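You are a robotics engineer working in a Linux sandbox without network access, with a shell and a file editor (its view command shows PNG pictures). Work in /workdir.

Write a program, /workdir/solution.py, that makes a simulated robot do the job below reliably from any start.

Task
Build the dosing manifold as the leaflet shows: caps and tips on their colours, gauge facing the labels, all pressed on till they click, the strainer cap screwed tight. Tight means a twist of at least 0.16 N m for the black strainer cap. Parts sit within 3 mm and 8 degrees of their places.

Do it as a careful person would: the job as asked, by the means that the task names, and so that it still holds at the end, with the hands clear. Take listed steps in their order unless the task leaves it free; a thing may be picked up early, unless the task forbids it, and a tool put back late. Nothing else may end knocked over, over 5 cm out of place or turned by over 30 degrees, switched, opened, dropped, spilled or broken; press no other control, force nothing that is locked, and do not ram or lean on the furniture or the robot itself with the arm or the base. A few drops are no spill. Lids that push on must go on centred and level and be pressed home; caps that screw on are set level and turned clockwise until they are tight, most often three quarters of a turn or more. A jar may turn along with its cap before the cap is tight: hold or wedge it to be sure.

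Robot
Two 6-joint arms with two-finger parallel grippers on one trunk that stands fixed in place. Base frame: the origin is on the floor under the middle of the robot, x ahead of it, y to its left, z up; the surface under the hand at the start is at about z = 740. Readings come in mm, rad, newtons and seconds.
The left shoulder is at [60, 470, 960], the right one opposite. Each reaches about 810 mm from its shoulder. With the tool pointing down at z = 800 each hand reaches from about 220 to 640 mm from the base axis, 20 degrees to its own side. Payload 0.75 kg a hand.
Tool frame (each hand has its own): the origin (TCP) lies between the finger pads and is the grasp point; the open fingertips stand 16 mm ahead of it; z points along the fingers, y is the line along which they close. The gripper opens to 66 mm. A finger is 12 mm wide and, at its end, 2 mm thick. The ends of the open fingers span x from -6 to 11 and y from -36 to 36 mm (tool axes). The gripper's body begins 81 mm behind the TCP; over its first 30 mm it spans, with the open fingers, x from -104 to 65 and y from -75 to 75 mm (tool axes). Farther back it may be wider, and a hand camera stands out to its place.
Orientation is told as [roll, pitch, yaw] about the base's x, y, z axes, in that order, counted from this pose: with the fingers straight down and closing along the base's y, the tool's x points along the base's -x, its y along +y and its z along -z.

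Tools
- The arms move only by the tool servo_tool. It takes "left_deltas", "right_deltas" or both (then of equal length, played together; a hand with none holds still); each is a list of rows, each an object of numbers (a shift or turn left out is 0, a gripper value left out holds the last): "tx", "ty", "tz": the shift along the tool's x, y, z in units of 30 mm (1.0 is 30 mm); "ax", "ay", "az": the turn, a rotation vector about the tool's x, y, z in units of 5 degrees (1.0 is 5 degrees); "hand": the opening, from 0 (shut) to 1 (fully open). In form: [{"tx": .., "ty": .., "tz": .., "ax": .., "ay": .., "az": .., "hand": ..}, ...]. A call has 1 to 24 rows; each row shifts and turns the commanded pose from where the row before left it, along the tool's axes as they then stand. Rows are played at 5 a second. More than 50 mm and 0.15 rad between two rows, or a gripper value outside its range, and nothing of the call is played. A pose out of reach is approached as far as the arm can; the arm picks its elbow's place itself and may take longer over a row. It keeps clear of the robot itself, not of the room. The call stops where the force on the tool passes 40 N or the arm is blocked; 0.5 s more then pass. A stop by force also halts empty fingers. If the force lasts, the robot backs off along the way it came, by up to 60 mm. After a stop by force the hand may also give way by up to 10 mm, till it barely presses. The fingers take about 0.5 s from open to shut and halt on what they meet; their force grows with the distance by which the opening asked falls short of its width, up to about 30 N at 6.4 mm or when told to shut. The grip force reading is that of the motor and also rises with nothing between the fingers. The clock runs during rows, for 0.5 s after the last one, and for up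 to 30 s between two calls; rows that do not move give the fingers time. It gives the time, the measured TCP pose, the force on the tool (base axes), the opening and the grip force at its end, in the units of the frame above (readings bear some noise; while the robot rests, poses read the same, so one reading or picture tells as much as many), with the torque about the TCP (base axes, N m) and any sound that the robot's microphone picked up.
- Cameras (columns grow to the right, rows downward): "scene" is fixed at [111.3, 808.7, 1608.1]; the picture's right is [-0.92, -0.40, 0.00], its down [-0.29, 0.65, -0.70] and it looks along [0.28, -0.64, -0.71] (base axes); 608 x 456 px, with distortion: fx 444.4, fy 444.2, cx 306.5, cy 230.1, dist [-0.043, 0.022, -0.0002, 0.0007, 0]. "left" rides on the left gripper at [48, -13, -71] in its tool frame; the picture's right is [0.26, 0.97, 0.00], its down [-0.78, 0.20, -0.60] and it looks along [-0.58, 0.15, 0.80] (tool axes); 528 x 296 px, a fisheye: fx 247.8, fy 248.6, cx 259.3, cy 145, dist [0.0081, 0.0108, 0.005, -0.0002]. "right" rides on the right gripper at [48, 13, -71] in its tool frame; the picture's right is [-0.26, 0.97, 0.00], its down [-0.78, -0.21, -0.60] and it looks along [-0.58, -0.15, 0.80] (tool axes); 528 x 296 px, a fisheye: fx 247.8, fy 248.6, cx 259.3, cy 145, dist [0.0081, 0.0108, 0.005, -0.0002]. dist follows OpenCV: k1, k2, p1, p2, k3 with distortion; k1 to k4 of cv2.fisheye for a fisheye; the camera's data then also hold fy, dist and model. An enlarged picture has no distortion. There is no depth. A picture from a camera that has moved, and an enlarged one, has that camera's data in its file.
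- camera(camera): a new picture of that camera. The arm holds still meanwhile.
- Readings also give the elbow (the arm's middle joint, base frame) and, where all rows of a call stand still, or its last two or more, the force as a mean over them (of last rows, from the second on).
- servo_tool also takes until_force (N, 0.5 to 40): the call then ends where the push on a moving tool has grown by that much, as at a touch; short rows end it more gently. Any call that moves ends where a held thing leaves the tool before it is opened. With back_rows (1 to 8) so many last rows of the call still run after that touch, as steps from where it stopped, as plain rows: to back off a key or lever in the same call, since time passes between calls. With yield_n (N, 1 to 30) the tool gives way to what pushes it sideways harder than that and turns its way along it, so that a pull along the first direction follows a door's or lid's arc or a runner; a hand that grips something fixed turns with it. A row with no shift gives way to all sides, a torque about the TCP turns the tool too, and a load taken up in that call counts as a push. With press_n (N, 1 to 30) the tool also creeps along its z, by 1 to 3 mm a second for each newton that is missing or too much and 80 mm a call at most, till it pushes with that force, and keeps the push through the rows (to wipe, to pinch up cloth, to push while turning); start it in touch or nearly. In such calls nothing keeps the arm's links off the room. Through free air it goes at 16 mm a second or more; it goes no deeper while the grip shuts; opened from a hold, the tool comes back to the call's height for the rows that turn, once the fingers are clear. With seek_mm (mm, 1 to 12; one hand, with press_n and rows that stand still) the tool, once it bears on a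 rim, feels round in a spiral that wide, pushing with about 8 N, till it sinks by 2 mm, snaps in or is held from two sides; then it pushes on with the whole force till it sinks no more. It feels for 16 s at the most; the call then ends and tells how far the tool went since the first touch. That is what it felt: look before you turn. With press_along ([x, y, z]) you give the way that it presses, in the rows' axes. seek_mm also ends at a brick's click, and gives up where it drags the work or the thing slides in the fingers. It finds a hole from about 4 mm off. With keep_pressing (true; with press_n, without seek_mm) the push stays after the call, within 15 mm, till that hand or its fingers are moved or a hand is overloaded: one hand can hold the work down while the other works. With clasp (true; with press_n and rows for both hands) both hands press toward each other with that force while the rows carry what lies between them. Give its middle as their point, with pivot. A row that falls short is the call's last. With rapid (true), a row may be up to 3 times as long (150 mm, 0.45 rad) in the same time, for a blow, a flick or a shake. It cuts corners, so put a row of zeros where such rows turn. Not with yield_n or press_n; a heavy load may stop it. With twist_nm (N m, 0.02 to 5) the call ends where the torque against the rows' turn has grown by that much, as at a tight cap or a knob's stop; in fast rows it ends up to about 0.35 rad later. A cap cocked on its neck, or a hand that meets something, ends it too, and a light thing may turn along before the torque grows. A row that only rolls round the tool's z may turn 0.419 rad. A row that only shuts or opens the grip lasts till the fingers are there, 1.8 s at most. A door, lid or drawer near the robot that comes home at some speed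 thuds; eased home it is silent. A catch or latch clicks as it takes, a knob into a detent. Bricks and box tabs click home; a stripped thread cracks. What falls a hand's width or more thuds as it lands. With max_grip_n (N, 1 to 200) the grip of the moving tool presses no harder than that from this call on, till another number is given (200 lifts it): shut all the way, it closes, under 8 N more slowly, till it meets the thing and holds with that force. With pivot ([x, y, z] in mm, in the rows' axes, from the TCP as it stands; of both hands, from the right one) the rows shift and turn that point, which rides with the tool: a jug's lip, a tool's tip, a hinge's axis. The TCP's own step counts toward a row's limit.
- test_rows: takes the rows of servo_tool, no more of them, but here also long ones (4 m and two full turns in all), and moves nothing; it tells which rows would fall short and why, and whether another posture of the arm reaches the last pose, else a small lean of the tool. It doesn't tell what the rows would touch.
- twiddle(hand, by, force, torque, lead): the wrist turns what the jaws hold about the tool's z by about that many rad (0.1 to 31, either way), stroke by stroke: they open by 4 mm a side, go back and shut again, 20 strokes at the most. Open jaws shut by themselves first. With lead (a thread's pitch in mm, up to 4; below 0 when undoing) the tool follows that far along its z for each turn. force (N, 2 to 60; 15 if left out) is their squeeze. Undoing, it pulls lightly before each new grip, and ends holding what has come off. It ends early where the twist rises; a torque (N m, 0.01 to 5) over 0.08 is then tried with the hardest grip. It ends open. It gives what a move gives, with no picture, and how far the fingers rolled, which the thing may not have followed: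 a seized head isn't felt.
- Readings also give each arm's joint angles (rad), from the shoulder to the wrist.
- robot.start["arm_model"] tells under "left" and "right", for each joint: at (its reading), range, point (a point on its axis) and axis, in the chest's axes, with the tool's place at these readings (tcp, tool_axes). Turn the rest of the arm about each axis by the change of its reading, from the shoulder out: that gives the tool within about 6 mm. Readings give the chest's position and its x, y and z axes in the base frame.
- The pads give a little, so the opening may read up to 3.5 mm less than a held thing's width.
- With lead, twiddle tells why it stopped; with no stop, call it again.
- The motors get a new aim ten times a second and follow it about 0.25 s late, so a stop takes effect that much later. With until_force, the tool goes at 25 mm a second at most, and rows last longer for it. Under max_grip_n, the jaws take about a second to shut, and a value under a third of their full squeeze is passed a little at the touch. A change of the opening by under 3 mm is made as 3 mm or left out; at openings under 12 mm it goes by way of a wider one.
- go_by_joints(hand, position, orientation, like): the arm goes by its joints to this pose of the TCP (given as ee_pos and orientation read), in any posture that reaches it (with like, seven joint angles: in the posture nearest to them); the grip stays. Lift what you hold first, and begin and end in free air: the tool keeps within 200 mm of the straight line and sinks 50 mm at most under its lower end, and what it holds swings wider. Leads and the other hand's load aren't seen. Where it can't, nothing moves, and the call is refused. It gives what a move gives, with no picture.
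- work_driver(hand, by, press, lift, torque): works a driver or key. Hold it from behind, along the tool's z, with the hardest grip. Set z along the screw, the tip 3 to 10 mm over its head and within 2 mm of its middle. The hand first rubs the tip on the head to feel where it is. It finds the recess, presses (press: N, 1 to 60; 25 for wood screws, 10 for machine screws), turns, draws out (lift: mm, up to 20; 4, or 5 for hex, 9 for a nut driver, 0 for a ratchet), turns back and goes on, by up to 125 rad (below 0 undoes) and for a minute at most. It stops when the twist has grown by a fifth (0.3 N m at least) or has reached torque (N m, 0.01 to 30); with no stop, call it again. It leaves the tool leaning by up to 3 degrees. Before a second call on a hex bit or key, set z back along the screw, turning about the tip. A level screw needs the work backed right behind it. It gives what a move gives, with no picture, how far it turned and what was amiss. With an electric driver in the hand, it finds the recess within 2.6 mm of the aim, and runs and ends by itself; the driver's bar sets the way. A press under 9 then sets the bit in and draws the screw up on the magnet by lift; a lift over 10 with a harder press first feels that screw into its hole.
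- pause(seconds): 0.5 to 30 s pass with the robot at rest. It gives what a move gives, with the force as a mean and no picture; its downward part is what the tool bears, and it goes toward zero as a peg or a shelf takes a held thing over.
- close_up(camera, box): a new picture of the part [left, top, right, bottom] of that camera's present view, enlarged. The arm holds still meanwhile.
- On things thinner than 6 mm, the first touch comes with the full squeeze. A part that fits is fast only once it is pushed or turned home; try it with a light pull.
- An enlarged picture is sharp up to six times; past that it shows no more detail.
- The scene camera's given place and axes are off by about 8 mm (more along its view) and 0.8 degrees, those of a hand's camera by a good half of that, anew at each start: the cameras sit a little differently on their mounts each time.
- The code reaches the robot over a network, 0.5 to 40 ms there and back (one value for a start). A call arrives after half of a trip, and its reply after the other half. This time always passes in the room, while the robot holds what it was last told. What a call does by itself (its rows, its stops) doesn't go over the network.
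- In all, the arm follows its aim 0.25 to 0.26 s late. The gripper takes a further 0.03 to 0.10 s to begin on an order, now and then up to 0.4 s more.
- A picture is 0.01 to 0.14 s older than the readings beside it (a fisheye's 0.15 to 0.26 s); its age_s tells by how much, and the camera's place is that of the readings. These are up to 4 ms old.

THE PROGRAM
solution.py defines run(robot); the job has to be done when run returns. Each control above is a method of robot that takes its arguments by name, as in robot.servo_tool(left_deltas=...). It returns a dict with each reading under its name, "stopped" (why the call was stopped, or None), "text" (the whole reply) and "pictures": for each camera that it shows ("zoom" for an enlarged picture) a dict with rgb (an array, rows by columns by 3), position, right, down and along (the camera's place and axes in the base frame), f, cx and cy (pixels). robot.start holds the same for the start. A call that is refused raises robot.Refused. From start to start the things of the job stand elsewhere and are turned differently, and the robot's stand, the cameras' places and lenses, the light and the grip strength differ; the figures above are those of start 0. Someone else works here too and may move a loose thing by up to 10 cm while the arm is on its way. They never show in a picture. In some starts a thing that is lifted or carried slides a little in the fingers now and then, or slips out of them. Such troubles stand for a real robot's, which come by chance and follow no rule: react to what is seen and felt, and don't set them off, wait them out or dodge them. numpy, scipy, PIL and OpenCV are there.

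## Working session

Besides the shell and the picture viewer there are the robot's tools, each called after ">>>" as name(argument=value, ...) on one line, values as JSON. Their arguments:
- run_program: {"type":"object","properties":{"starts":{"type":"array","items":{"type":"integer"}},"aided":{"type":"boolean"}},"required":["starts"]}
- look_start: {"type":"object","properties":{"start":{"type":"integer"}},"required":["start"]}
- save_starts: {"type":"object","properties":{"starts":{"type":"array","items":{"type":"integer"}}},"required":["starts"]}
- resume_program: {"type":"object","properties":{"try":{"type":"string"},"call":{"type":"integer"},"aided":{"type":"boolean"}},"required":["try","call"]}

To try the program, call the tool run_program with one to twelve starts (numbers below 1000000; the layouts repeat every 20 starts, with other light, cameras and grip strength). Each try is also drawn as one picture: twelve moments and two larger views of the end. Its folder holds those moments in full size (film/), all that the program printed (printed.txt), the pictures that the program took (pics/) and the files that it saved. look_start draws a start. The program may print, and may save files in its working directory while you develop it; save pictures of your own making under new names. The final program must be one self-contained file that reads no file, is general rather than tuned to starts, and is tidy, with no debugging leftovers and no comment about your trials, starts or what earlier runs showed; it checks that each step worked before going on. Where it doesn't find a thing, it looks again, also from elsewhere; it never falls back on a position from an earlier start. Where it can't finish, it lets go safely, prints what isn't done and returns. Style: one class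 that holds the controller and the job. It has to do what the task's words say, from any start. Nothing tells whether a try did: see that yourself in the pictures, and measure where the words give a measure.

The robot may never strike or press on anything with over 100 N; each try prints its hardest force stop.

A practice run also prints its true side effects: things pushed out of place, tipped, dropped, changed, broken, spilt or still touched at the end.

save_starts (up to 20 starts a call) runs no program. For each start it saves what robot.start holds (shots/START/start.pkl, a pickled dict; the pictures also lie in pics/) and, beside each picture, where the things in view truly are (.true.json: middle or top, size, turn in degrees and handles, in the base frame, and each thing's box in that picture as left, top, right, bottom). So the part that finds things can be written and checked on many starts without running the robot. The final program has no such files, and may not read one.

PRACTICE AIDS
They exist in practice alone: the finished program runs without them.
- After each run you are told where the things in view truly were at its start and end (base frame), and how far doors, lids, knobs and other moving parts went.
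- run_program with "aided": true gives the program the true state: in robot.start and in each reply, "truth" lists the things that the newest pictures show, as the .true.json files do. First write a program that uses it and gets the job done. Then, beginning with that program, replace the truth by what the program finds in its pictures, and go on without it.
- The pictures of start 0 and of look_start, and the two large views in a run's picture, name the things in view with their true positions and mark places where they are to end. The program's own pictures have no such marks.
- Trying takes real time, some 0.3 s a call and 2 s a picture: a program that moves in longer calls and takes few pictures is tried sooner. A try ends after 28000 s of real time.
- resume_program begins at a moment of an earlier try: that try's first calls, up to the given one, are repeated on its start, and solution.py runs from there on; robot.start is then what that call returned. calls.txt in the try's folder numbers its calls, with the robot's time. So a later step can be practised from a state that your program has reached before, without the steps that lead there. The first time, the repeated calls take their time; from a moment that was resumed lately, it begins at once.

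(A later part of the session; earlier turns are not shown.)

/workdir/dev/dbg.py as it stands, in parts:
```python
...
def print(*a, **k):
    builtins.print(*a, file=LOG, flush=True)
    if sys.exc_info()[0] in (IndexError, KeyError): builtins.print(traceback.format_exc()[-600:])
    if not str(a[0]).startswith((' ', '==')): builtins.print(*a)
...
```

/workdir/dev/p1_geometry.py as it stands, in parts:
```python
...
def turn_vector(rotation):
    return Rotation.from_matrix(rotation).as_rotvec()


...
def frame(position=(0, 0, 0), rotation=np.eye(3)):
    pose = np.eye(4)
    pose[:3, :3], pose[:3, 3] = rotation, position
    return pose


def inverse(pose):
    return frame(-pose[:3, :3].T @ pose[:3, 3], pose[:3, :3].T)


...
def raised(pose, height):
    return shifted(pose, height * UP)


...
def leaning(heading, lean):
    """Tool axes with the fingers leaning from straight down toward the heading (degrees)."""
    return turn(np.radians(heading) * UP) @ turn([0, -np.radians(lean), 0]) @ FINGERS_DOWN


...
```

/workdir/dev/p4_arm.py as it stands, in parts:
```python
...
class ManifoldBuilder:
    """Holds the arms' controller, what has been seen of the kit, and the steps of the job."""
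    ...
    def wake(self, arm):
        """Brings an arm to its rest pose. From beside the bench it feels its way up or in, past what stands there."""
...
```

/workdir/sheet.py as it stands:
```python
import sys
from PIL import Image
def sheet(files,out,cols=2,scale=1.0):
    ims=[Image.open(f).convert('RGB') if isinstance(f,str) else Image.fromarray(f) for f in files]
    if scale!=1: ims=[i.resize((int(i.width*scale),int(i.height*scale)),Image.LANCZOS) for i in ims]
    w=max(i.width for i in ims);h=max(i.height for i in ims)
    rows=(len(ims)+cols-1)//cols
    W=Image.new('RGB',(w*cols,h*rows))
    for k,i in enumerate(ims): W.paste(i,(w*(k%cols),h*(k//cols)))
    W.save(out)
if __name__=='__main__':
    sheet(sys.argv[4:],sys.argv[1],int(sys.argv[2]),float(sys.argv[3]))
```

```bash
cd /workdir/runs; for s in 51 1057 1079 50; do echo "#### $s"; grep -E "^(INJ|Setback|Leaving|==|  LOCATE)" 035_start$s/log.txt | awk '/^INJ/{p=1} p' | grep -v -E "^== .* t [0-9]+ cpu [0-9]+$" | cut -c1-150 | uniq | head -60; done
```

```text
#### 51
INJ over insert for the green socket [ 510.7 -179.5  834.4]
Setback with the insert for the green socket: injected.
== finish insert for the green socket lean 0
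  LOCATE insert for the green socket True [ 502.5 -171.7  791.8]
Leaving the insert for the green socket: it was not found.
INJ mid yellow cap [369.4  16.9 862.3]
Setback with the yellow cap: injected.
  LOCATE yellow cap True [362.8  23.3 862.3]
Leaving the yellow cap: it was not found.
INJ lift blue cap [ 453.6 -352.0  775.3]
Setback with the blue cap: injected.
  LOCATE blue cap True [ 440.7 -345.6  777.1]
  LOCATED [ 454.1 -347.3  771.5] [ 0.0 -0.0  1.0] 0.98 203
INJ mid green tip [ 485.4 -214.3  861.3]
Setback with the green tip: injected.
  LOCATE green tip True [ 474.3 -207.4  861.3]
  LOCATED [ 461.1 -240.3  750.8] [ 0.2 -1.0  0.1] 0.90 262
== green tip right lean -36 [ 461.1 -240.3  750.8] [357.2  -8.3 750.0] t 1576 axis [ 0.2 -1.0  0.1] -> [0.0 0.0 1.0] cpu 0
INJ over strainer [459.9  54.9 828.7]
Setback with the strainer: injected.
== finish strainer lean 0
  LOCATE strainer True [460.9  53.2 789.8]
  LOCATED [606.9 -92.3 759.6] [-0.4 -0.9 -0.1] 0.60 291
Setback with the strainer: no hand can get at it.
  LOCATE strainer True [598.0 -88.9 759.4]
  LOCATED [ 755.8 -145.1  758.5] [0.7 0.7 0.0] 0.80 295
Setback with the strainer: no hand can get at it.
  LOCATE strainer True [ 745.9 -144.5  758.3]
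  LOCATED [ 944.2 -267.8  759.0] [-0.1 -1.0  0.0] 0.82 297
Setback with the strainer: no hand can get at it.
  LOCATE strainer True [ 931.8 -271.0  758.8]
  LOCATED [ 932.2 -168.2  759.2] [-0.3  0.9  0.2] 0.63 309
Setback with the strainer: no hand can get at it.
  LOCATE strainer True [ 921.8 -171.2  759.0]
  LOCATED [ 990.9 -221.0  762.1] [-0.0  1.0  0.1] 0.75 311
Setback with the strainer: no hand can get at it.
  LOCATE strainer True [ 979.4 -225.0  761.9]
  LOCATED [ 901.4 -353.9  760.0] [ 0.2  1.0 -0.1] 0.79 321
Setback with the strainer: no hand can get at it.
== insert for the green socket right lean -36 [ 638.9 -197.4  760.2] [357.2  -8.3 750.0] t 2109 axis [-0.7  0.7  0.1] -> [0.0 0.0 1.0] cpu 0
Setback with the insert for the green socket: the right arm was stopped: stopped in row 4 (right hand): the held thing left the tool; the commanded po
== insert for the green socket right lean -36 [ 638.9 -197.4  760.2] [357.2  -8.3 750.0] t 2111 axis [-0.7  0.7  0.1] -> [0.0 0.0 1.0] cpu 0
  LOCATE insert for the green socket True [ 627.9 -194.6  760.0]
  LOCATED [342.9  82.4 758.9] [-1.0  0.0  0.1] 0.60 400
== insert for the green socket right lean -36 [342.9  82.4 758.9] [357.2  -8.3 750.0] t 2673 axis [-1.0  0.0  0.1] -> [0.0 0.0 1.0] cpu 0
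  LOCATE insert for the green socket True [337.5  91.0 758.7]
Leaving the insert for the green socket: it was not found.
Setback with the yellow cap: no hand can get at it.
  LOCATE yellow cap True [ 738.0 -310.2  767.2]
Leaving the yellow cap: it was not found.
Setback with the strainer: no hand can get at it.
  LOCATE strainer True [ 824.3 -159.0  756.8]
  LOCATED [1021.0 -265.5  760.2] [-0.1 -1.0 -0.0] 0.66 532
Setback with the strainer: no hand can get at it.
  LOCATE strainer True [1008.6 -270.2  760.0]
  LOCATED [515.8 -93.1 798.6] [ 0.1 -1.0 -0.0] 0.67 546
Setback with the strainer: no hand can get at it.
  LOCATE strainer True [507.0 -87.8 798.4]
  LOCATED [ 535.6 -187.0  799.2] [-0.9  0.4  0.0] 0.62 572
== strainer right lean -72 [ 535.6 -187.0  799.2] [373.2  -8.3 759.1] t 4459 axis [-0.9  0.4  0.0] -> [-1.0  0.0  0.0] cpu 0
#### 1057
INJ lift insert for the yellow socket [617.7 138.1 775.7]
Setback with the insert for the yellow socket: injected.
  LOCATE insert for the yellow socket True [626.3 128.3 778.9]
  LOCATED [615.5 140.2 767.3] [-0.1  0.0  1.0] 0.86 34
INJ lift insert for the blue socket [ 615.3 -269.6  773.6]
Setback with the insert for the blue socket: injected.
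  LOCATE insert for the blue socket True [ 613.5 -279.3  776.6]
  LOCATED [ 616.4 -270.0  765.6] [-0.1  0.0  1.0] 0.94 51
INJ over red cap [507.6 -13.5 848.2]
Setback with the red cap: injected.
== finish red cap lean 0
  LOCATE red cap True [517.7 -16.1 790.9]
Leaving the red cap: it was not found.
INJ mid blue cap [ 460.4 -325.9  861.2]
Setback with the blue cap: injected.
  LOCATE blue cap True [ 456.6 -330.7  862.7]
  LOCATED [ 458.3 -327.6  767.6] [ 0.0 -0.0  1.0] 0.97 174
INJ over green tip [ 462.9 -180.6  832.6]
Setback with the green tip: injected.
== finish green tip lean 0
  LOCATE green tip True [ 467.0 -182.8  794.9]
  LOCATED [ 424.4 -212.6  758.7] [0.9 0.2 0.3] 0.89 256
== green tip right lean 78 [ 424.4 -212.6  758.7] [356.2  -4.1 757.5] t 1283 axis [0.9 0.2 0.3] -> [-0.9  0.5  0.0] cpu 0
== green tip right lean 54 [343.6   3.9 746.1] [344.9   2.4 750.0] t 1342 axis [-0.9  0.5  0.1] -> [0.0 0.0 1.0] cpu 0
Setback with the green tip: it slipped out of the fingers.
  LOCATE green tip True [360.6  -5.8 748.3]
  LOCATED [342.2   2.9 749.3] [-0.9  0.5  0.0] 0.92 271
== green tip right lean 54 [342.2   2.9 749.3] [344.9   2.4 750.0] t 1395 axis [-0.9  0.5  0.0] -> [0.0 0.0 1.0] cpu 0
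Setback with the green tip: it slipped out of the fingers.
  LOCATE green tip True [361.3  -4.9 748.4]
  LOCATED [342.2   3.0 749.2] [-0.9  0.5  0.0] 0.94 279
== green tip right lean 54 [342.2   3.0 749.2] [344.9   2.4 750.0] t 1474 axis [-0.9  0.5  0.0] -> [0.0 0.0 1.0] cpu 0
Setback with the green tip: it slipped out of the fingers.
  LOCATE green tip True [361.4  -3.2 748.1]
  LOCATED [342.4   2.9 748.9] [-0.9  0.5  0.0] 0.93 287
== green tip right lean 54 [342.4   2.9 748.9] [344.9   2.4 750.0] t 1555 axis [-0.9  0.5  0.0] -> [0.0 0.0 1.0] cpu 0
Setback with the green tip: it slipped out of the fingers.
  LOCATE green tip True [361.9  -3.4 747.1]
  LOCATED [342.1   2.8 749.4] [-0.9  0.5  0.0] 0.92 295
== green tip right lean 54 [342.1   2.8 749.4] [344.9   2.4 750.0] t 1636 axis [-0.9  0.5  0.0] -> [0.0 0.0 1.0] cpu 0
Setback with the green tip: it slipped out of the fingers.
  LOCATE green tip True [364.6  -5.6 747.9]
  LOCATED [342.4   2.9 749.0] [-0.9  0.5  0.0] 0.93 303
  LOCATE strainer cap True [270.0   0.0 750.9]
  LOCATED [288.6  19.8 760.8] [ 0.8  0.6 -0.0] 0.82 323
== strainer cap left lean -42 [288.6  19.8 760.8] [265.0   0.2 750.0] t 1837 axis [ 0.8  0.6 -0.0] -> [0.0 0.0 1.0] cpu 0
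  LOCATE strainer cap True [270.0   0.0 750.9]
Leaving the strainer cap: it was not found.
Setback with the red cap: no hand can get at it.
  LOCATE red cap True [494.0 -40.3 808.3]
  LOCATED [489.8 -34.5 806.3] [-0.6 -0.8 -0.0] 0.83 419
Setback with the red cap: no hand can get at it.
  LOCATE red cap True [493.7 -41.0 807.2]
  LOCATED [489.8 -34.6 806.3] [-0.6 -0.8 -0.0] 0.74 429
Setback with the red cap: no hand can get at it.
  LOCATE red cap True [493.7 -41.0 807.2]
  LOCATED [489.7 -34.5 806.3] [-0.6 -0.8 -0.0] 0.60 439
Setback with the red cap: no hand can get at it.
  LOCATE red cap True [493.7 -41.0 807.2]
Leaving the red cap: it was not found.
#### 1079
INJ lift insert for the yellow socket [615.9 136.9 774.0]
Setback with the insert for the yellow socket: injected.
  LOCATE insert for the yellow socket True [638.5 113.2 777.0]
  LOCATED [613.3 140.2 769.3] [-0.0 -0.0  1.0] 0.95 32
INJ mid insert for the blue socket [ 591.2 -232.3  854.9]
Setback with the insert for the blue socket: injected.
  LOCATE insert for the blue socket True [ 591.1 -252.5  856.9]
  LOCATED [ 591.9 -235.1  766.0] [-0.1  0.0  1.0] 0.96 54
INJ lift red cap [ 452.2 -275.2  773.4]
Setback with the red cap: injected.
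  LOCATE red cap True [ 450.7 -288.0  776.2]
  LOCATED [ 451.7 -276.7  768.6] [ 0.0 -0.0  1.0] 0.98 91
INJ mid green tip [ 511.3 -253.2  862.4]
Setback with the green tip: injected.
  LOCATE green tip True [ 508.7 -268.5  863.7]
  LOCATED [ 511.2 -254.7  761.9] [ 0.0 -0.0  1.0] 0.77 212
INJ mid strainer cap [497.6 -39.1 861.0]
Setback with the strainer cap: injected.
  LOCATE strainer cap True [509.8 -54.5 863.4]
Leaving the strainer cap: it was not found.
  LOCATE strainer cap True [509.8 -54.5 863.4]
  LOCATED [ 610.5 -278.0  767.5] [-0.5 -0.9  0.1] 0.64 344
== strainer cap right lean -42 [ 610.5 -278.0  767.5] [335.0   5.7 750.0] t 1612 axis [-0.5 -0.9  0.1] -> [0.0 0.0 1.0] cpu 0
  LOCATE strainer cap True [ 607.7 -300.0  768.9]
  LOCATED [545.2 284.0 767.1] [ 0.1  1.0 -0.1] 0.74 386
== strainer cap left lean -42 [545.2 284.0 767.1] [335.0   5.7 750.0] t 1845 axis [ 0.1  1.0 -0.1] -> [0.0 0.0 1.0] cpu 0
== strainer cap left lean 54 [547.8 282.1 755.4] [335.0   5.7 750.0] t 1876 axis [-0.0 -1.0  0.0] -> [0.0 0.0 1.0] cpu 0
Setback with the strainer cap: the left arm was stopped: stopped in row 2 (left hand): the force on the tool passed its limit at 40 N (the readings ar
  LOCATE strainer cap True [579.3 262.9 756.8]
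Leaving the strainer cap: it was not found.
#### 50
INJ lift insert for the yellow socket [615.5 138.6 772.1]
Setback with the insert for the yellow socket: injected.
  LOCATE insert for the yellow socket True [614.4 143.1 775.5]
  LOCATED [613.7 141.2 769.7] [-0.0 -0.0  1.0] 0.88 34
Setback with the insert for the blue socket: it slid too far in the fingers.
INJ mid insert for the green socket [ 577.3 -277.6  854.7]
Setback with the insert for the green socket: injected.
  LOCATE insert for the green socket True [ 572.3 -273.2  855.8]
  LOCATED [ 576.1 -279.0  766.1] [-0.1  0.0  1.0] 0.94 74
INJ mid yellow cap [467.5  84.1 863.0]
Setback with the yellow cap: injected.
  LOCATE yellow cap True [465.2  88.4 863.2]
  LOCATED [509.8 172.5 765.8] [-0.4 -0.9 -0.0] 0.89 105
Setback with the yellow cap: no hand can get at it.
  LOCATE yellow cap True [506.6 176.7 766.2]
  LOCATED [509.5 171.8 765.7] [-0.4 -0.9  0.0] 0.83 107
Setback with the yellow cap: no hand can get at it.
  LOCATE yellow cap True [506.3 176.0 766.1]
  LOCATED [509.8 171.4 765.0] [-0.4 -0.9  0.0] 0.70 109
Setback with the yellow cap: no hand can get at it.
  LOCATE yellow cap True [506.6 175.7 765.4]
  LOCATED [509.7 171.4 764.9] [-0.4 -0.9  0.0] 0.61 111
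Setback with the yellow cap: no hand can get at it.
  LOCATE yellow cap True [506.5 175.7 765.3]
  LOCATED [427.4 -57.1 766.7] [ 1.0 -0.0  0.1] 0.61 123
== yellow cap right lean 102 [427.4 -57.1 766.7] [371.6 -15.1 767.0] t 630 axis [ 1.0 -0.0  0.1] -> [-0.9  0.5  0.0] cpu 0
  LOCATE yellow cap True [423.3 -52.5 767.1]
Leaving the yellow cap: it was not found.
  LOCATE blue tip False [524.2 154.2 762.0]
  LOCATED [533.4 146.3 761.4] [-0.0  0.0  1.0] 0.60 279
  LOCATE blue tip False [530.1 150.4 761.8]
Leaving the blue tip: it was not found.
INJ over strainer [459.7  53.8 828.7]
Setback with the strainer: injected.
== finish strainer lean 0
  LOCATE strainer True [463.3  51.4 790.4]
  LOCATED [438.4  85.2 759.4] [-0.8  0.6 -0.1] 0.65 371
== strainer left lean -66 [438.4  85.2 759.4] [369.9  -4.9 759.1] t 2158 axis [-0.8  0.6 -0.1] -> [-1.0  0.0  0.0] cpu 0
  LOCATE strainer True [434.8  89.7 759.8]
  LOCATED [513.0 -93.2 797.9] [ 0.1 -1.0 -0.1] 0.72 407
Setback with the strainer: no hand can get at it.
  LOCATE strainer True [508.8 -89.0 798.3]
  LOCATED [ 727.5 -207.5  757.8] [ 0.3 -0.9  0.0] 0.76 421
Setback with the strainer: no hand can get at it.
  LOCATE strainer True [ 722.8 -204.1  758.2]
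  LOCATED [ 878.5 -326.1  759.0] [-0.1 -1.0  0.1] 0.61 423
Setback with the strainer: no hand can get at it.
  LOCATE strainer True [ 873.3 -323.3  759.4]
  LOCATED [ 881.2 -279.3  756.2] [-0.0  1.0  0.2] 0.70 425
Setback with the strainer: no hand can get at it.
  LOCATE strainer True [ 876.2 -276.5  756.6]
  LOCATED [ 906.4 -265.6  759.4] [-0.2  1.0  0.1] 0.65 443
Setback with the strainer: no hand can get at it.
Setback with the gauge: it slipped out of the fingers.
  LOCATE gauge True [ 623.6 -177.6  785.3]
  LOCATED [ 625.7 -186.2  783.0] [0.0 0.0 1.0] 0.91 449
  LOCATE yellow cap True [423.3 -52.5 767.1]
Leaving the yellow cap: it was not found.
  LOCATE blue tip True [530.6 151.6 762.3]
Leaving the blue tip: it was not found.
```

```bash
cd /workdir/runs; grep -n -B28 -A6 "Setback with the gauge: it slipped" 035_start50/log.txt | cut -c1-230; echo ......; grep -n -B12 -A4 "the held thing left the tool; the commanded pose is now the measured one.$" 035_start51/log.txt | cut -c1-220 | head -50; grep -l "held thing left" */log.txt
```

```text
1049-      fit fit_manifold  [434, 435] q 0.95 106 d [-0.2 -0.3 -0.2]
1050-      fit fit_manifold  [434, 435] q 0.97 106 d [-0.2 -0.4 -0.2]
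1051-    move 3060 r d 160  err [ 0.9 -0.5 -0.4] F [9.0 6.7 0.8] w 65.9  
1052-    move 3063 l d 275  err [0.8 0.4 0.5] F [-13.1  14.2  -5.1] w 65.9  
1053-      fit fit_manifold  [436, 437] q 0.88 885 d [ 0.2 -0.1 -0.1]
1054-    move 3090 l d 117  err [ 0.1 -1.4 -0.2] F [ 13.9 -11.1   0.4] w 65.9  
1055-      fit fit_manifold  [438, 439] q 0.89 267 d [-0.9 -1.0  0.4]
1056-    move 3116 l d 200  err [0.2 0.2 0.0] F [ 7.3 -6.6  0.6] w 65.9  
1057-    move 3120 r d 400  err [-0.4  2.8 -1.0] F [-22.7  -5.0  -1.8] w 65.9  
1058-      fit fit_manifold  [440, 441] q 0.00 0 d [0.0 0.0 0.0]
1059-      fit fit_manifold  [440, 441] q 0.00 0 d [0.0 0.0 0.0]
1060-    move 3149 r d 74  err [-0.2 -0.9 -0.6] F [25.4  3.7 -1.3] w 65.9  
1061-      fit fit_manifold  [442, 443] q 0.00 0 d [0.0 0.0 0.0]
1062-      fit fit_manifold  [442, 443] q 0.00 0 d [0.0 0.0 0.0]
1063-  LOCATED [ 906.4 -265.6  759.4] [-0.2  1.0  0.1] 0.65 443
1064-  CHECKPOINT 1024 strainer
1065-Setback with the strainer: no hand can get at it.
1066-  CHECKPOINT 1024 gauge
1067-== gauge right lean 21 [ 626.3 -183.2  782.9] [353.9  -4.9 750.0] t 3149 cpu 1
1068-    move 3182 r d 216  err [ 0.3 -2.4  0.9] F [-17.6 -10.9  -0.5] w 53.8  
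1069-    move 3183 r d 17  err [ 0.3 -0.4 -0.2] F [-2.0 -1.0  3.1] w 53.8  
1070-      fit see_resting gauge [445] q 0.97 119 d [-0.0 -0.1 -0.1]
1071-    move 3190 r d 41  err [-0.3  1.9 -0.5] F [-18.7 -10.2   2.1] w 53.8  
1072-      fit see_resting gauge [446] q 0.97 120 d [-0.2  0.1  0.3]
1073-    move 3192 r d 17  err [-0.9  1.3  0.3] F [-17.6  -9.9   2.5] w 53.8  
1074-    move 3193 r d 2  err [ 0.2  0.5 -0.0] F [-10.7  -7.1   1.9] w 53.8  
1075-      fit see_resting gauge [447] q 0.98 119 d [-0.2  0.1  0.1]
1076-    move 3197 r d 25  err [ 1.7  2.6 10.2] F [ 0.0  0.6 -2.6] w 0.0 ['stopped in row 8 (right hand): the held thing left the tool; the commanded pose is now the measured one'] [ 2.4  3.1 35.2]
1077:Setback with the gauge: it slipped out of the fingers.
1078-  CHECKPOINT 1037 gauge
1079-  LOCATE gauge True [ 623.6 -177.6  785.3]
1080-    move 3202 r d 160  err [ 0.4 -0.3 -4.9] F [ 4.1  2.2 -4.9] w 65.9  
1081-      fit fit_manifold  [448, 449] q 0.91 187 d [ 0.1  0.3 -0.1]
1082-  LOCATED [ 625.7 -186.2  783.0] [0.0 0.0 1.0] 0.91 449
1083-  CHECKPOINT 1040 gauge
......
847-    move 2097 r d 1  err [0.4 1.5 1.4] F [ -7.8 -11.0   2.4] w 38.5  [ 0.7  1.8 20.4]
848-    move 2099 r d 7 push 0.5 err [-0.1 -0.4 -4.0] F [-14.0 -21.9   1.7] w 38.5  [-0.4 -0.4  9.4]
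849-    move 2100 r d 3 push 2 err [-0.2 -0.6 -2.0] F [-4.4 -6.1  4.4] w 38.5  [-0.7 -0.6  4.4]
850-    move 2102 r d 3 push 4 err [0.8 0.1 2.5] F [-1.2 -0.1 10.8] w 38.5  [0.1 0.6 3.9]
851-    move 2104 r d 3 push 8 err [ 1.4 -0.2  1.6] F [ 5.5  7.3 14.6] w 38.5 ['heard: snap'] [0.2 1.0 2.5]
852-    move 2105 r d 0 push 0 err [-0.5  0.0  0.4] F [-13.2 -21.9  -5.0] w 38.5  [-0.5  1.0  2.9]
853-    move 2109 r d 12  err [-0.2  1.0  0.6] F [ 0.6  1.1 -8.1] w 50.5  
854-      fit fit_manifold  [335, 336] q 0.95 176 d [ 0.1 -0.0 -0.4]
855- FINAL gauge 0.77 [ 0.2  0.3 -0.3] [ 0.4  0.7 -1.0] 336
856-  CHECKPOINT 823 insert for the green socket
857-== insert for the green socket right lean -36 [ 638.9 -197.4  760.2] [357.2  -8.3 750.0] t 2109 axis [-0.7  0.7  0.1] -> [0.0 0.0 1.0] cpu 0
858-    move 2111 r d 223  err [-70.3 205.7  -7.7] F [-12.9 -18.6  -2.8] w 33.8 ['stopped in row 4 (right hand): the held thing left the tool; the commanded pose is now the measured one'] 
859:Setback with the insert for the green socket: the right arm was stopped: stopped in row 4 (right hand): the held thing left the tool; the commanded pose is now the measured one.
860-  CHECKPOINT 824 insert for the green socket
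861-== insert for the green socket right lean -36 [ 638.9 -197.4  760.2] [357.2  -8.3 750.0] t 2111 axis [-0.7  0.7  0.1] -> [0.0 0.0 1.0] cpu 0
862-    move 2115 r d 217  err [-0.3  2.3 -2.7] F [-12.1 -12.0   1.1] w 33.8  
863-    move 2118 r d 96  err [-0.8 -1.2 -1.1] F [-14.6 -15.3   5.0] w 33.8  
018_start0/log.txt
035_start50/log.txt
035_start51/log.txt
```

View /workdir/runs/035_start1057/film.png

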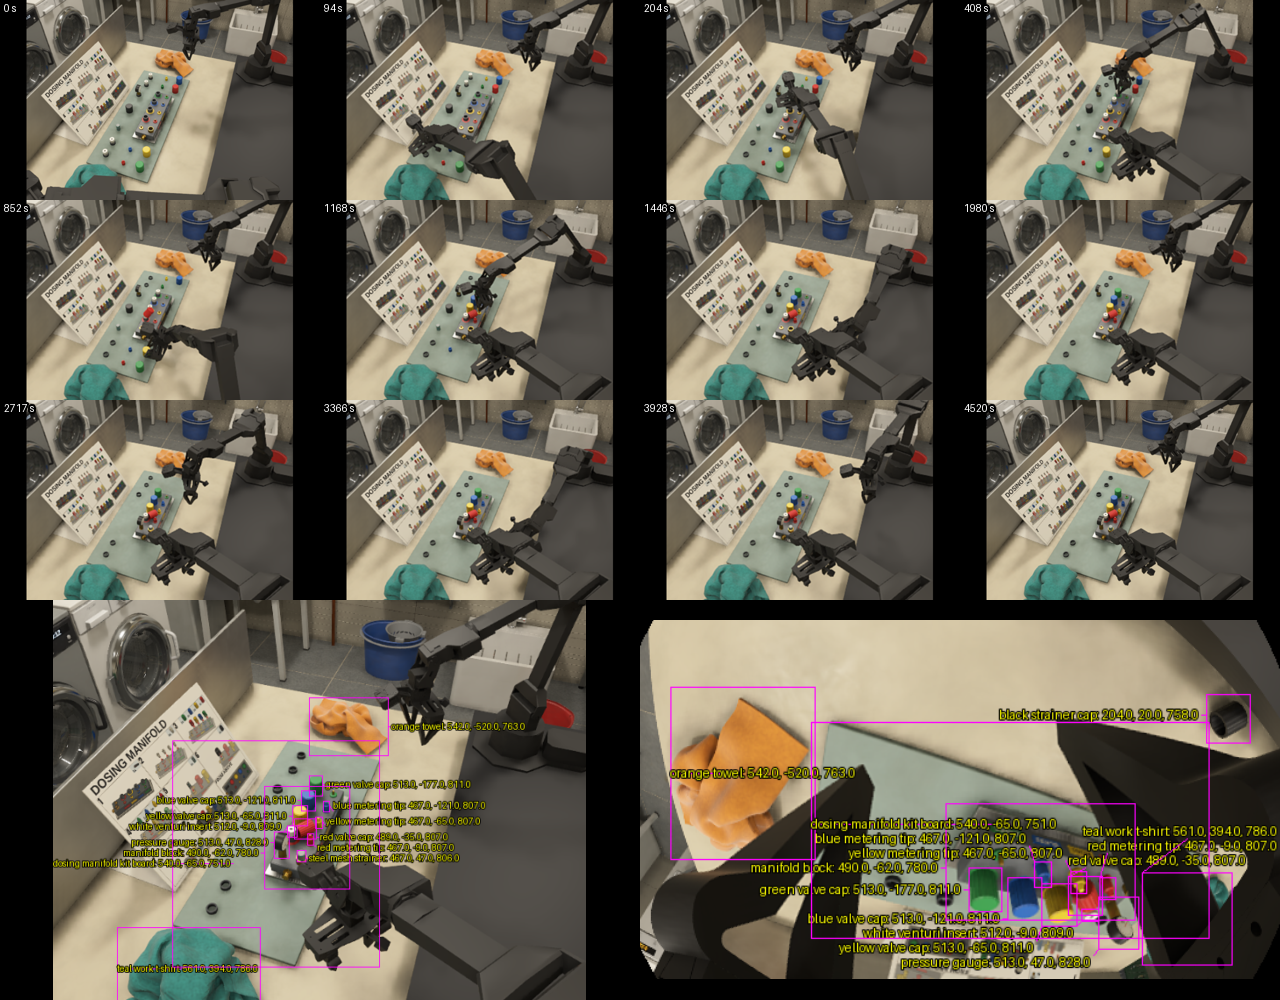

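```bash
cd /workdir/runs; grep -A62 "^== green tip right lean 78" 035_start1057/log.txt | cut -c1-170 | head -64; echo ....; grep -B40 -A16 -m1 "LOCATE strainer cap" 035_start1057/log.txt | cut -c1-170
```

```text
== green tip right lean 78 [ 424.4 -212.6  758.7] [356.2  -4.1 757.5] t 1283 axis [0.9 0.2 0.3] -> [-0.9  0.5  0.0] cpu 0
    move 1302 r d 117  err [-0.4  3.6  1.1] F [1.0 2.3 4.6] w 28.8  
    move 1305 r d 48  err [-0.7  1.2  1.3] F [0.9 0.6 5.1] w 28.8  
      fit see_resting tip [258] q 0.86 137 d [-0.2 -0.3  0.3]
      fit see_resting tip [258] q 0.37 141 d [-0.9  0.6  2.1]
    move 1308 r d 42  err [ 0.6 -1.5  0.6] F [2.1 1.5 4.6] w 28.8  
      fit see_resting tip [259] q 0.82 177 d [-1.5 -0.5  2.1]
      fit see_resting tip [259] q 0.41 145 d [-0.5 -0.0  2.5]
    move 1310 r d 19  err [ 0.5 -0.7 -0.6] F [-8.6 -6.2  4.3] w 28.8  
      fit see_resting tip [260] q 0.81 175 d [ 0.5  0.1 -0.3]
      fit see_resting tip [260] q 0.42 149 d [-0.3  0.0  0.2]
    move 1314 r d 25  err [-0.3  0.4  0.1] F [ 1.2  0.4 -8.3] w 14.0  [ 1.1  1.7 25.4]
      fit see_held tip [261] q 0.86 157 d [-0.5 -1.3  0.9]
    move 1325 r d 249  err [ 2.8 -2.6  0.3] F [ -8.3 -18.0  -1.3] w 13.6  [ -0.8  -0.7 108.9]
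    move 1328 r d 79  err [-0.2  1.5 -0.5] F [-0.5 -1.0  4.7] w 13.6  [-3.7  3.4 29.0]
      fit see_held tip [262] q 0.69 114 d [-0.4 -0.7  1.8]
      fit see_held tip [262] q 0.83 154 d [-0.1 -0.1  0.8]
      fit see_held tip [262] q 0.70 116 d [-0.0  0.1  1.0]
      fit see_held tip [262] q 0.84 151 d [-0.2 -0.0  0.6]
      fit see_held tip [262] q 0.67 96 d [ 0.2 -0.1 -0.6]
      fit see_held tip [262] q 0.51 146 d [-0.2  0.1  0.6]
    move 1330 r d 27  err [-2.4  1.1  0.7] F [-0.7 -0.2  3.9] w 13.6  [-2.3  1.2  4.8]
    move 1332 r d 5 push 0.5 err [-3.3 -1.2 -3.4] F [ -8.6 -16.3   4.4] w 13.6  [-3.3 -1.3 -2.5]
    move 1334 r d 5 push 0.5 err [-2.7 -0.1 -2.5] F [ -8.4 -16.8   2.4] w 13.6  [-2.6 -0.1 -8.9]
    move 1335 r d 5 push 0.5 err [-1.9  1.1  2.5] F [-10.4 -19.4   8.6] w 13.6  [ -1.8   1.2 -10.3]
    move 1337 r d 4 push 0.5 err [-1.7  1.3  3.9] F [ -9.0 -16.7  11.9] w 13.6  [ -1.6   1.3 -10.3]
    move 1338 r d 0 push 0 err [ 0.3 -0.0  0.2] F [ 2.5  4.3 -0.3] w 13.6  [ -1.3   1.3 -10.1]
    move 1342 r d 12  err [-0.4 -0.4 -1.2] F [ 1.4  1.2 -7.2] w 24.8  
      fit see_resting tip [263] q 0.83 175 d [-0.5  0.8 -1.0]
      fit see_resting tip [263] q 0.44 145 d [-0.6  1.0 -2.3]
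  CHECKPOINT 720 green tip
== green tip right lean 54 [343.6   3.9 746.1] [344.9   2.4 750.0] t 1342 axis [-0.9  0.5  0.1] -> [0.0 0.0 1.0] cpu 0
    move 1347 r d 112  err [-0.9  1.0 -0.5] F [ -5.5 -22.3   0.8] w 28.8  
    move 1349 r d 69  err [ 0.2 -0.4  0.9] F [1.7 4.4 4.1] w 28.8  
      fit see_resting tip [265] q 0.88 145 d [ 0.5 -0.2 -0.3]
      fit see_resting tip [265] q 0.47 177 d [ 0.1 -0.4  0.6]
    move 1350 r d 44  err [-17.7  11.3  36.9] F [0.7 2.6 7.1] w 28.8 ["right hand out of reach, approached as far as the arm can: row 2 (row 2: the arm would meet the rob
      fit see_resting tip [266] q 0.87 145 d [-0.2  0.0  0.6]
      fit see_resting tip [266] q 0.47 175 d [ 1.8 -0.9 -2.0]
    move 1352 r d 60  err [-22.0  15.0  44.9] F [1.6 8.4 4.5] w 28.8 ["right hand out of reach, approached as far as the arm can: row 7 (row 7: the arm would meet the rob
    move 1354 r d 52  err [-23.6  15.8  46.8] F [-1.0 -2.4  5.9] w 28.8 ["right hand out of reach, approached as far as the arm can: row 7 (row 7: the arm would meet the 
    move 1356 r d 55  err [-24.6  13.7  45.4] F [ 6.4 20.3  5.3] w 28.8 ["right hand out of reach, approached as far as the arm can: row 6 (row 6: the arm would meet the 
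    move 1358 r d 53  err [-25.5  13.2  46.6] F [ 4.6 13.8  5.1] w 28.8 ["right hand out of reach, approached as far as the arm can: row 7 (row 7: the arm would meet the 
    move 1360 r d 55  err [-32.5  18.5  49.7] F [-1.5 -2.6  9.6] w 28.8 ["right hand out of reach, approached as far as the arm can: row 7 (row 7: the arm would meet the 
      fit see_resting tip [267] q 0.93 145 d [-0.9  0.6  3.3]
      fit see_resting tip [267] q 0.22 137 d [-1.0 -0.1  1.1]
    move 1362 r d 61  err [-37.4  17.0  47.5] F [ 1.1 14.8  9.1] w 28.8 ["right hand out of reach, approached as far as the arm can: row 7 (row 7: the arm would meet the 
    move 1364 r d 63  err [-35.1  14.6  48.0] F [ 3.2 14.5  9.2] w 28.8 ["right hand out of reach, approached as far as the arm can: row 7 (row 7: the arm would meet the 
    move 1366 r d 61  err [-39.1  11.0  48.0] F [ 3.3 13.3  5.9] w 28.8 ["right hand out of reach, approached as far as the arm can: row 6 (row 6: the arm would meet the 
    move 1368 r d 63  err [-37.3  10.4  49.0] F [ -6.2 -19.1   6.5] w 28.8 ["right hand out of reach, approached as far as the arm can: row 8 (row 8: the arm would meet t
    move 1370 r d 62  err [-43.1  12.8  49.4] F [ -6.0 -13.7   7.3] w 28.8 ["right hand out of reach, approached as far as the arm can: row 7 (row 7: the arm would meet t
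      fit see_resting tip [268] q 0.96 147 d [-0.9 -0.0  2.3]
      fit see_resting tip [268] q 0.23 137 d [-0.1  1.1  1.4]
    move 1372 r d 67  err [-37.3   9.1  48.6] F [ -5.4 -19.6   6.8] w 28.8 ["right hand out of reach, approached as far as the arm can: row 8 (row 8: the arm would meet t
    move 1374 r d 62  err [-35.8  10.2  47.6] F [ 1.9 12.8  7.1] w 28.8 ["right hand out of reach, approached as far as the arm can: row 7 (row 7: the arm would meet the 
    move 1376 r d 60  err [-37.7  11.1  48.6] F [ -6.5 -18.1  10.3] w 28.8 ["right hand out of reach, approached as far as the arm can: row 8 (row 8: the arm would meet t
    move 1378 r d 62  err [-43.8  11.7  48.6] F [ 0.4 11.0  6.6] w 28.8 ["right hand out of reach, approached as far as the arm can: row 6 (row 6: the arm would meet the 
    move 1380 r d 67  err [-46.1   9.3  49.6] F [-2.5 -3.3  6.5] w 28.8 ["right hand out of reach, approached as far as the arm can: row 7 (row 7: the arm would meet the 
      fit see_resting tip [269] q 0.97 148 d [-0.3  0.3  0.5]
      fit see_resting tip [269] q 0.29 118 d [-0.8 -0.1 -0.1]
Setback with the green tip: it slipped out of the fingers.
  CHECKPOINT 746 green tip
  LOCATE green tip True [360.6  -5.8 748.3]
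....
      fit see_held strainer [309] q 0.94 135 d [0.3 0.0 0.3]
      fit fit_manifold  [310, 309] q 0.83 792 d [1.5 0.3 0.4]
   SIGHT foot [-8.5  5.9 37.6] tilt [-0.2  0.2] grip at [ 0.6 -0.6 26.1] lean 35.7 stretch 456
    move 1768 l d 17  err [-1.5 -1.1  0.4] F [-8.5  6.9  3.3] w 16.4  [-1.5 -1.2 24.4]
    move 1770 l d 6  err [-0.5 -0.1  0.3] F [ 0.7 -0.4  5.0] w 16.4  [-0.5 -0.0 19.3]
      fit see_held strainer [311] q 0.90 135 d [-0.1  0.0  0.1]
      fit fit_manifold  [312, 311] q 0.83 680 d [0.2 0.0 0.0]
   SIGHT foot [-0.8  0.0 19.3] tilt [ 0.0 -0.2] grip at [ 0.7 -0.6 26.0] lean 35.7 stretch 465
    move 1772 l d 6 push 0.5 err [-0.1  0.1 -0.5] F [-5.7  5.5  3.4] w 16.4  [-0.1  0.1 13.0]
    move 1774 l d 3 push 2 err [ 0.2 -0.0  0.1] F [-0.7  2.3  5.5] w 16.4  [ 0.2 -0.0 10.1]
    move 1775 l d 4 push 3 err [ 0.1  0.3 -1.5] F [ 1.1 -0.1  5.5] w 16.4  [0.1 0.3 4.6]
    move 1777 l d 4 push 3 err [ 0.3  0.3 -0.5] F [-0.3 -0.6  9.0] w 16.4  [0.3 0.3 0.1]
    move 1778 l d 4 push 3 err [ 0.8 -0.2  3.9] F [-1.1  0.9 12.4] w 16.4  [ 1.0 -0.3  0.1]
    move 1780 l d 0 push 0 err [-0.1 -0.0  0.2] F [ 7.4 -9.0 -3.0] w 16.4  [ 0.8 -0.5  0.3]
    move 1784 l d 12  err [-0.9  0.1  1.3] F [ 3.8 -5.2 -8.1] w 28.4  
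      fit fit_manifold  [313, 314] q 0.89 633 d [-0.0  0.0  0.1]
 FINAL strainer 0.91 [ 0.4 -0.4 -0.1] [0.0 0.2 0.0] 314
  CHECKPOINT 914 strainer cap
== strainer cap right lean 33 [627.3 -67.7 769.5] [265.0   0.2 750.0] t 1784 cpu 0
    move 1789 l d 327  err [-0.6 -0.2  0.3] F [ 6.9 -6.0 -1.4] w 28.4  
    move 1793 r d 374  err [ 1.9 -0.6 -0.7] F [-18.7 -11.3   0.1] w 49.6  
    move 1795 r d 41  err [ 0.6 -1.2  2.4] F [2.9 1.4 5.4] w 49.6  
      fit see_resting lid [316] q 0.96 96 d [-1.9 -1.7  1.6]
    move 1802 r d 46  err [-2.0 -1.0 -0.9] F [-21.8 -13.1   2.4] w 49.6  
      fit see_resting lid [317] q 0.98 95 d [-0.5 -0.3  0.5]
    move 1804 r d 18  err [-0.8 -0.7 -1.3] F [-21.6 -14.4   3.3] w 49.6  
    move 1805 r d 2  err [-0.5 -0.3 -0.8] F [-22.8 -15.0   4.1] w 49.6  
    move 1806 r d 1  err [ 0.0 -0.0 -0.2] F [-14.7  -9.0   3.3] w 49.6  
      fit see_resting lid [318] q 0.96 94 d [-0.4 -0.4  0.1]
    move 1811 r d 25  err [0.4 0.6 0.1] F [ 0.0  0.3 -7.4] w 34.0  [ 1.8  1.5 25.0]
      fit see_held lid [319] q 0.97 76 d [-0.4  0.1  0.2]
    move 1816 r d 385  err [ 2.0 -0.3 -0.2] F [ 5.0 13.1 -5.1] w 34.0  [ -6.1  -5.9 111.2]
    move 1819 r d 84  err [-2.5 -0.4  0.0] F [0.3 2.0 4.5] w 34.0  [-10.4  -6.0  27.1]
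      fit see_held lid [320] q 0.98 73 d [ 0.3 -0.5 -0.1]
    move 1820 r d 26  err [-5.4 -0.7  8.9] F [-2.9 -9.4  7.0] w 34.0 ["right hand out of reach, approached as far as the arm can: row 4 (row 4: the arm would meet the rob
    move 1822 r d 7 push 0.5 err [-5.0 -1.5  3.2] F [-2.7 -6.9  6.1] w 34.0  [-5.2 -1.6 12.0]
    move 1824 r d 0 push 0 err [ 0.2 -1.0  0.3] F [ 3.4  6.6 -5.4] w 34.0  [-5.0 -2.6 12.3]
    move 1828 r d 12  err [-0.9  0.7  4.7] F [ 2.2  5.9 -8.2] w 46.0  
      fit see_resting lid [321] q 0.40 95 d [-0.0  0.6 -0.1]
  CHECKPOINT 939 strainer cap
  LOCATE strainer cap True [270.0   0.0 750.9]
    move 1833 r d 328  err [-1.1 -0.8  3.3] F [-0.2  0.8 -8.2] w 46.0  
    move 1837 l d 318  err [2.8 1.8 2.9] F [-2.1  7.8 -0.7] w 66.0  
      fit fit_manifold  [322, 323] q 0.36 526 d [-0.4  0.1 -0.7]
      fit fit_manifold  [322, 323] q 0.70 532 d [-0.6 -0.2  1.1]
  LOCATED [288.6  19.8 760.8] [ 0.8  0.6 -0.0] 0.82 323
  CHECKPOINT 943 strainer cap
== strainer cap left lean -42 [288.6  19.8 760.8] [265.0   0.2 750.0] t 1837 axis [ 0.8  0.6 -0.0] -> [0.0 0.0 1.0] cpu 0
    move 1862 l d 182  err [-0.1 -0.6 -2.8] F [-9.2  8.4  2.4] w 50.0  
    move 1864 l d 67  err [-1.2  0.3  0.3] F [-7.2  6.8  5.0] w 50.0  
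      fit see_resting lid [325] q 0.78 117 d [-0.2 -0.0  0.5]
      fit see_resting lid [325] q 0.57 116 d [-0.9 -1.2  0.0]
    move 1867 l d 37  err [ 0.6 -0.0 -0.0] F [-6.0  6.6  4.9] w 50.0  
      fit see_resting lid [326] q 0.61 114 d [-1.9 -1.3 -0.7]
      fit see_resting lid [326] q 0.53 113 d [-0.6 -1.0 -2.0]
    move 1869 l d 23  err [ 0.5 -1.0 -0.0] F [-6.2  6.7  5.3] w 50.0  
    move 1870 l d 1  err [-1.5  1.9 -2.2] F [ 10.5 -11.1  -9.5] w 50.0  
```

```bash
cd /workdir/dev; cat show.py; cat h2.py; cat off.py | head -40
```

```text
exec(open('/workdir/dev/off.py').read())
import os
# usage: show.py cols scale run:pic[:caller] ...
names=[]; cache={}
for i,a in enumerate(sys.argv[3:]):
    run,n,*c=a.split(':'); n=int(n)
    if run not in cache: cache[run]=load(run)
    pics,fits=cache[run]
    fs=[f for f in fits if f.views[-1][0]==n and f.what[0]=='part' and (not c or f.caller==c[0])]
    if fs and c:
        f=max(fs,key=lambda f:f.q); im=draw(views_of(f)[-1],f.pose,model_of(f)); print(a,f.what[1],'%.2f'%f.q,f.n,f.pose[:3,3],f.pose[:3,2])
    else: im=picview(pics[n]).lens['rgb']
    names.append('/tmp/g%d.png'%i); cv2.imwrite(names[-1],im[...,::-1])
os.system('python /workdir/sheet.py /tmp/s.png %s %s '%tuple(sys.argv[1:3])+' '.join(names))
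exec(open('/workdir/dev/off.py').read())
for run,n,kind,g in (('028_start50',34,'insert',750),('028_start49',258,'gauge',750),('028_start49',263,'gauge',750),('028_start50',228,'strainer',790),('028_start50',244,'strainer',750)):
    pics,fits=load(run)
    f=[f for f in fits if f.caller=='detect' and f.views[0][0]==n and f.what[1]==kind][0]
    M=[f for f in fits if f.what[0]=='manifold' and f.caller=='fit_manifold' and f.q>.7][-1].start
    t=time.time(); sh=shape_of(kind)
    for q,p in distinct(detect(views_of(f)[0],sh,M[2,3]-790+g,True),sh): print(run,n,'%.2f'%q,middle(sh,frame([490,-65,790])@inverse(M)@p),p[:3,2],'%.1f s'%(time.time()-t))
pics,fits=load('028_start49')
for f in best_per_picture([f for f in fits if f.caller=='see_resting' and f.what[1]=='gauge' and not upright(f.pose)])[:6]:
    print('%.2f'%fit_part(views_of(f)[0],f.start,shape_of('gauge'),None,5,.15,2.1)[1],end=' ')
import pickle, glob, sys, time, zlib
for f in ('p1_geometry.py','p2_vision.py','p3_models.py'): exec(open('/workdir/dev/'+f).read())
np.set_printoptions(linewidth=200,suppress=True,precision=2)
def load(run):
    pics,fits={},[]
    with open('/workdir/runs/%s/fits.pkl'%run,'rb') as f:
        while True:
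            try: r=pickle.load(f)
            except Exception: break
            if r[0]=='pic': pics[r[1]]=r
            else: fits.append(Record(caller=r[1],what=r[2],views=r[3],start=r[4],args=r[5],pose=r[6][0],q=r[6][1],n=r[6][2],pics=pics,run=run))
    return pics,fits
def picview(p,pose=None):
    lens=dict(p[2],rgb=cv2.imdecode(np.frombuffer(p[3],np.uint8),1)[...,::-1].copy())
    return make_view(lens,p[4] if pose is None else pose)
def views_of(f):
    out=[]
    for n,pose,mask in f.views:
        v=picview(f.pics[n],pose); v.blocked=np.frombuffer(zlib.decompress(mask),np.uint8).reshape(v.blocked.shape).copy(); out.append(v)
    return out
def model_of(f):
    if f.what[0]=='part': return part_model(shape_of(f.what[1],f.what[2]),*f.what[3])
    if f.what[0]=='manifold': return manifold_model([p for p in kit() if p.name in f.what[1]])
def draw(view,pose,model,im=None,k=1):
    im=cv2.resize(view.lens['rgb'],None,fx=k,fy=k,interpolation=cv2.INTER_CUBIC) if im is None else im
    edges,spots,normals=outline(view,pose,model)
    if not len(edges): return im
    scale=view.lens['f']/np.median(norm(moved(pose,edges[:,:3])-view.pose[:3,3]))
    off,cl=match(view,spots,normals,edges[:,9:],max(1.2,.12*scale)); ok=cl*(abs(off)<max(1.,.3*scale))
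    for a,o in zip(spots,ok): cv2.circle(im,tuple(np.rint(((a+.5)*k-.5)*16).astype(int)),24,(255,0,255) if o<.5 else (0,255,0),-1,cv2.LINE_AA,4)
    return im
def best_per_picture(fits):
    d={}
    for f in fits:
        key=(f.run,f.caller,f.views[0][0],f.what[:3] if f.what[0]=='part' else f.what[0])
        if key not in d or f.q>d[key].q: d[key]=f
    return list(d.values())
sys.path.insert(0,'/workdir'); from sheet import sheet
```

```bash
cd /workdir/runs; grep -c "out of reach" 02[6-8]*/log.txt 035*/log.txt | grep -v ":0"; grep -h "out of reach" 02[67]*/log.txt | cut -c1-200 | head; cd /workdir/dev; cat > t_probe.py <<'E'

def rows_to(a, b):
    step = inverse(a) @ b
    v = np.r_[step[:3, 3] / 30, np.degrees(turn_vector(step[:3, :3])) / 5].round(6)
    return dict(zip(('tx', 'ty', 'tz', 'ax', 'ay', 'az'), v.tolist()))
def run(robot):
    b = ManifoldBuilder(robot)
    for arm in b.arms: b.wake(arm)
    arm = b.arms[1]
    first = True
    out = []
    for y in (-170,):
      for heading, lean in ((0, 0), (0, 30), (0, 54), (0, 78), (90, 0), (90, 30), (135, 25), (45, 40)):
        res = []
        for z in (755, 790):
            lo, hi = 120, 440
            for _ in range(6):
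                x = (lo + hi) / 2
                goal = frame([x, y, z], leaning(heading, lean))
                rows = [rows_to(arm.command, raised(goal, 150)), rows_to(raised(goal, 150), goal)]
                t = robot.test_rows(right_deltas=rows)['text']
                bad = 'meet' in t
                if first or (_ == 1 and lean in (0, 54) and heading == 0): builtins.print(x, t[:400]); first = False
                lo, hi = (x, hi) if bad else (lo, x)
            res.append(hi)
        builtins.print(y, heading, lean, res)
E
./mk.sh p1_geometry.py p2_vision.py p3_models.py p4_arm.py p5_job.py dbg.py t_probe.py
```

```text
028_start52/log.txt:22
035_start1057/log.txt:202
035_start51/log.txt:11
```

>>> run_program(starts=[47])

```text
start 47: the program ran to its end; ended at 18 s after 100 calls; force stops 0; side effects: none; picture: runs/036_start47/film.png
truly, at the start (base frame, mm): white venturi insert middle [615.0, 205.0, 766.0], turned -90.0 degrees; white venturi insert middle [615.0, 140.0, 766.0], turned -90.0 degrees; white venturi insert middle [615.0, -270.0, 766.0], turned -90.0 degrees; white venturi insert middle [615.0, -335.0, 766.0], turned -90.0 degrees; steel mesh strainer middle [625.0, 60.0, 766.0], turned -90.0 degrees; red valve cap middle [450.0, -275.0, 770.0], turned -90.0 degrees; red metering tip middle [525.0, 220.0, 763.0], turned -90.0 degrees; yellow valve cap middle [450.0, 145.0, 770.0], turned -90.0 degrees; yellow metering tip middle [525.0, -350.0, 763.0], turned -90.0 degrees; blue valve cap middle [450.0, -350.0, 770.0], turned -90.0 degrees; blue metering tip middle [525.0, 150.0, 763.0], turned -90.0 degrees; green valve cap middle [450.0, 220.0, 770.0], turned -90.0 degrees; green metering tip middle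 [525.0, -280.0, 763.0], turned -90.0 degrees; black strainer cap middle [625.0, -65.0, 769.0], turned -90.0 degrees; pressure gauge middle [625.0, -185.0, 784.0], turned -90.0 degrees; manifold block middle [490.0, -62.0, 780.0], turned -90.0 degrees
truly, at the end (base frame, mm): white venturi insert middle [615.0, 205.0, 766.0], turned -90.0 degrees; white venturi insert middle [615.0, 140.0, 766.0], turned -90.0 degrees; white venturi insert middle [615.0, -270.0, 766.0], turned -90.0 degrees; white venturi insert middle [615.0, -335.0, 766.0], turned -90.0 degrees; steel mesh strainer middle [625.0, 60.0, 766.0], turned -90.0 degrees; red valve cap middle [450.0, -275.0, 770.0], turned -90.0 degrees; red metering tip middle [525.0, 220.0, 763.0], turned -90.0 degrees; yellow valve cap middle [450.0, 145.0, 770.0], turned -90.0 degrees; yellow metering tip middle [525.0, -350.0, 763.0], turned -90.0 degrees; blue valve cap middle [450.0, -350.0, 770.0], turned -90.0 degrees; blue metering tip middle [525.0, 150.0, 763.0], turned -90.0 degrees; green valve cap middle [450.0, 220.0, 770.0], turned -90.0 degrees; green metering tip middle [525.0, -280.0, 763.0], turned -90.0 degrees; black strainer cap middle [625.0, -65.0, 769.0], turned -90.0 degrees; pressure gauge middle [625.0, -185.0, 784.0], turned -90.0 degrees; teal work t-shirt middle [561.0, 394.0, 786.0], its own corners (two of the hem, then the upper outer ends) [[604.0, 492.0, 742.0], [585.0, 460.0, 741.0], [521.0, 490.0, 770.0], [536.0, 490.0, 744.0]], the middle of its top edge [539.0, 335.0, 819.0], 12% lying open
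280.0 every row is in reach
200.0 right hand would fall short: row 2 (row 2: the arm would meet the robot's body; short by 41.0 mm and 0.0 rad; no clear posture reaches the last pose from here; it does with the tool turned by [0.0, 0.262, 0.0] rad about the base axes)
200.0 right hand would fall short: row 2 (row 2: the arm would meet the robot's body; short by 5.0 mm and 0.0 rad; no clear posture reaches the last pose from here; it does with the tool turned by [-0.192, 0.192, 0.0] rad about the base axes)
-170 0 0 [240.0, 205.0]
-170 0 30 [280.0, 280.0]
360.0 every row is in reach
360.0 every row is in reach
-170 0 54 [340.0, 285.0]
-170 0 78 [400.0, 395.0]
-170 90 0 [255.0, 240.0]
-170 90 30 [255.0, 240.0]
-170 135 25 [225.0, 225.0]
-170 45 40 [285.0, 270.0]
```

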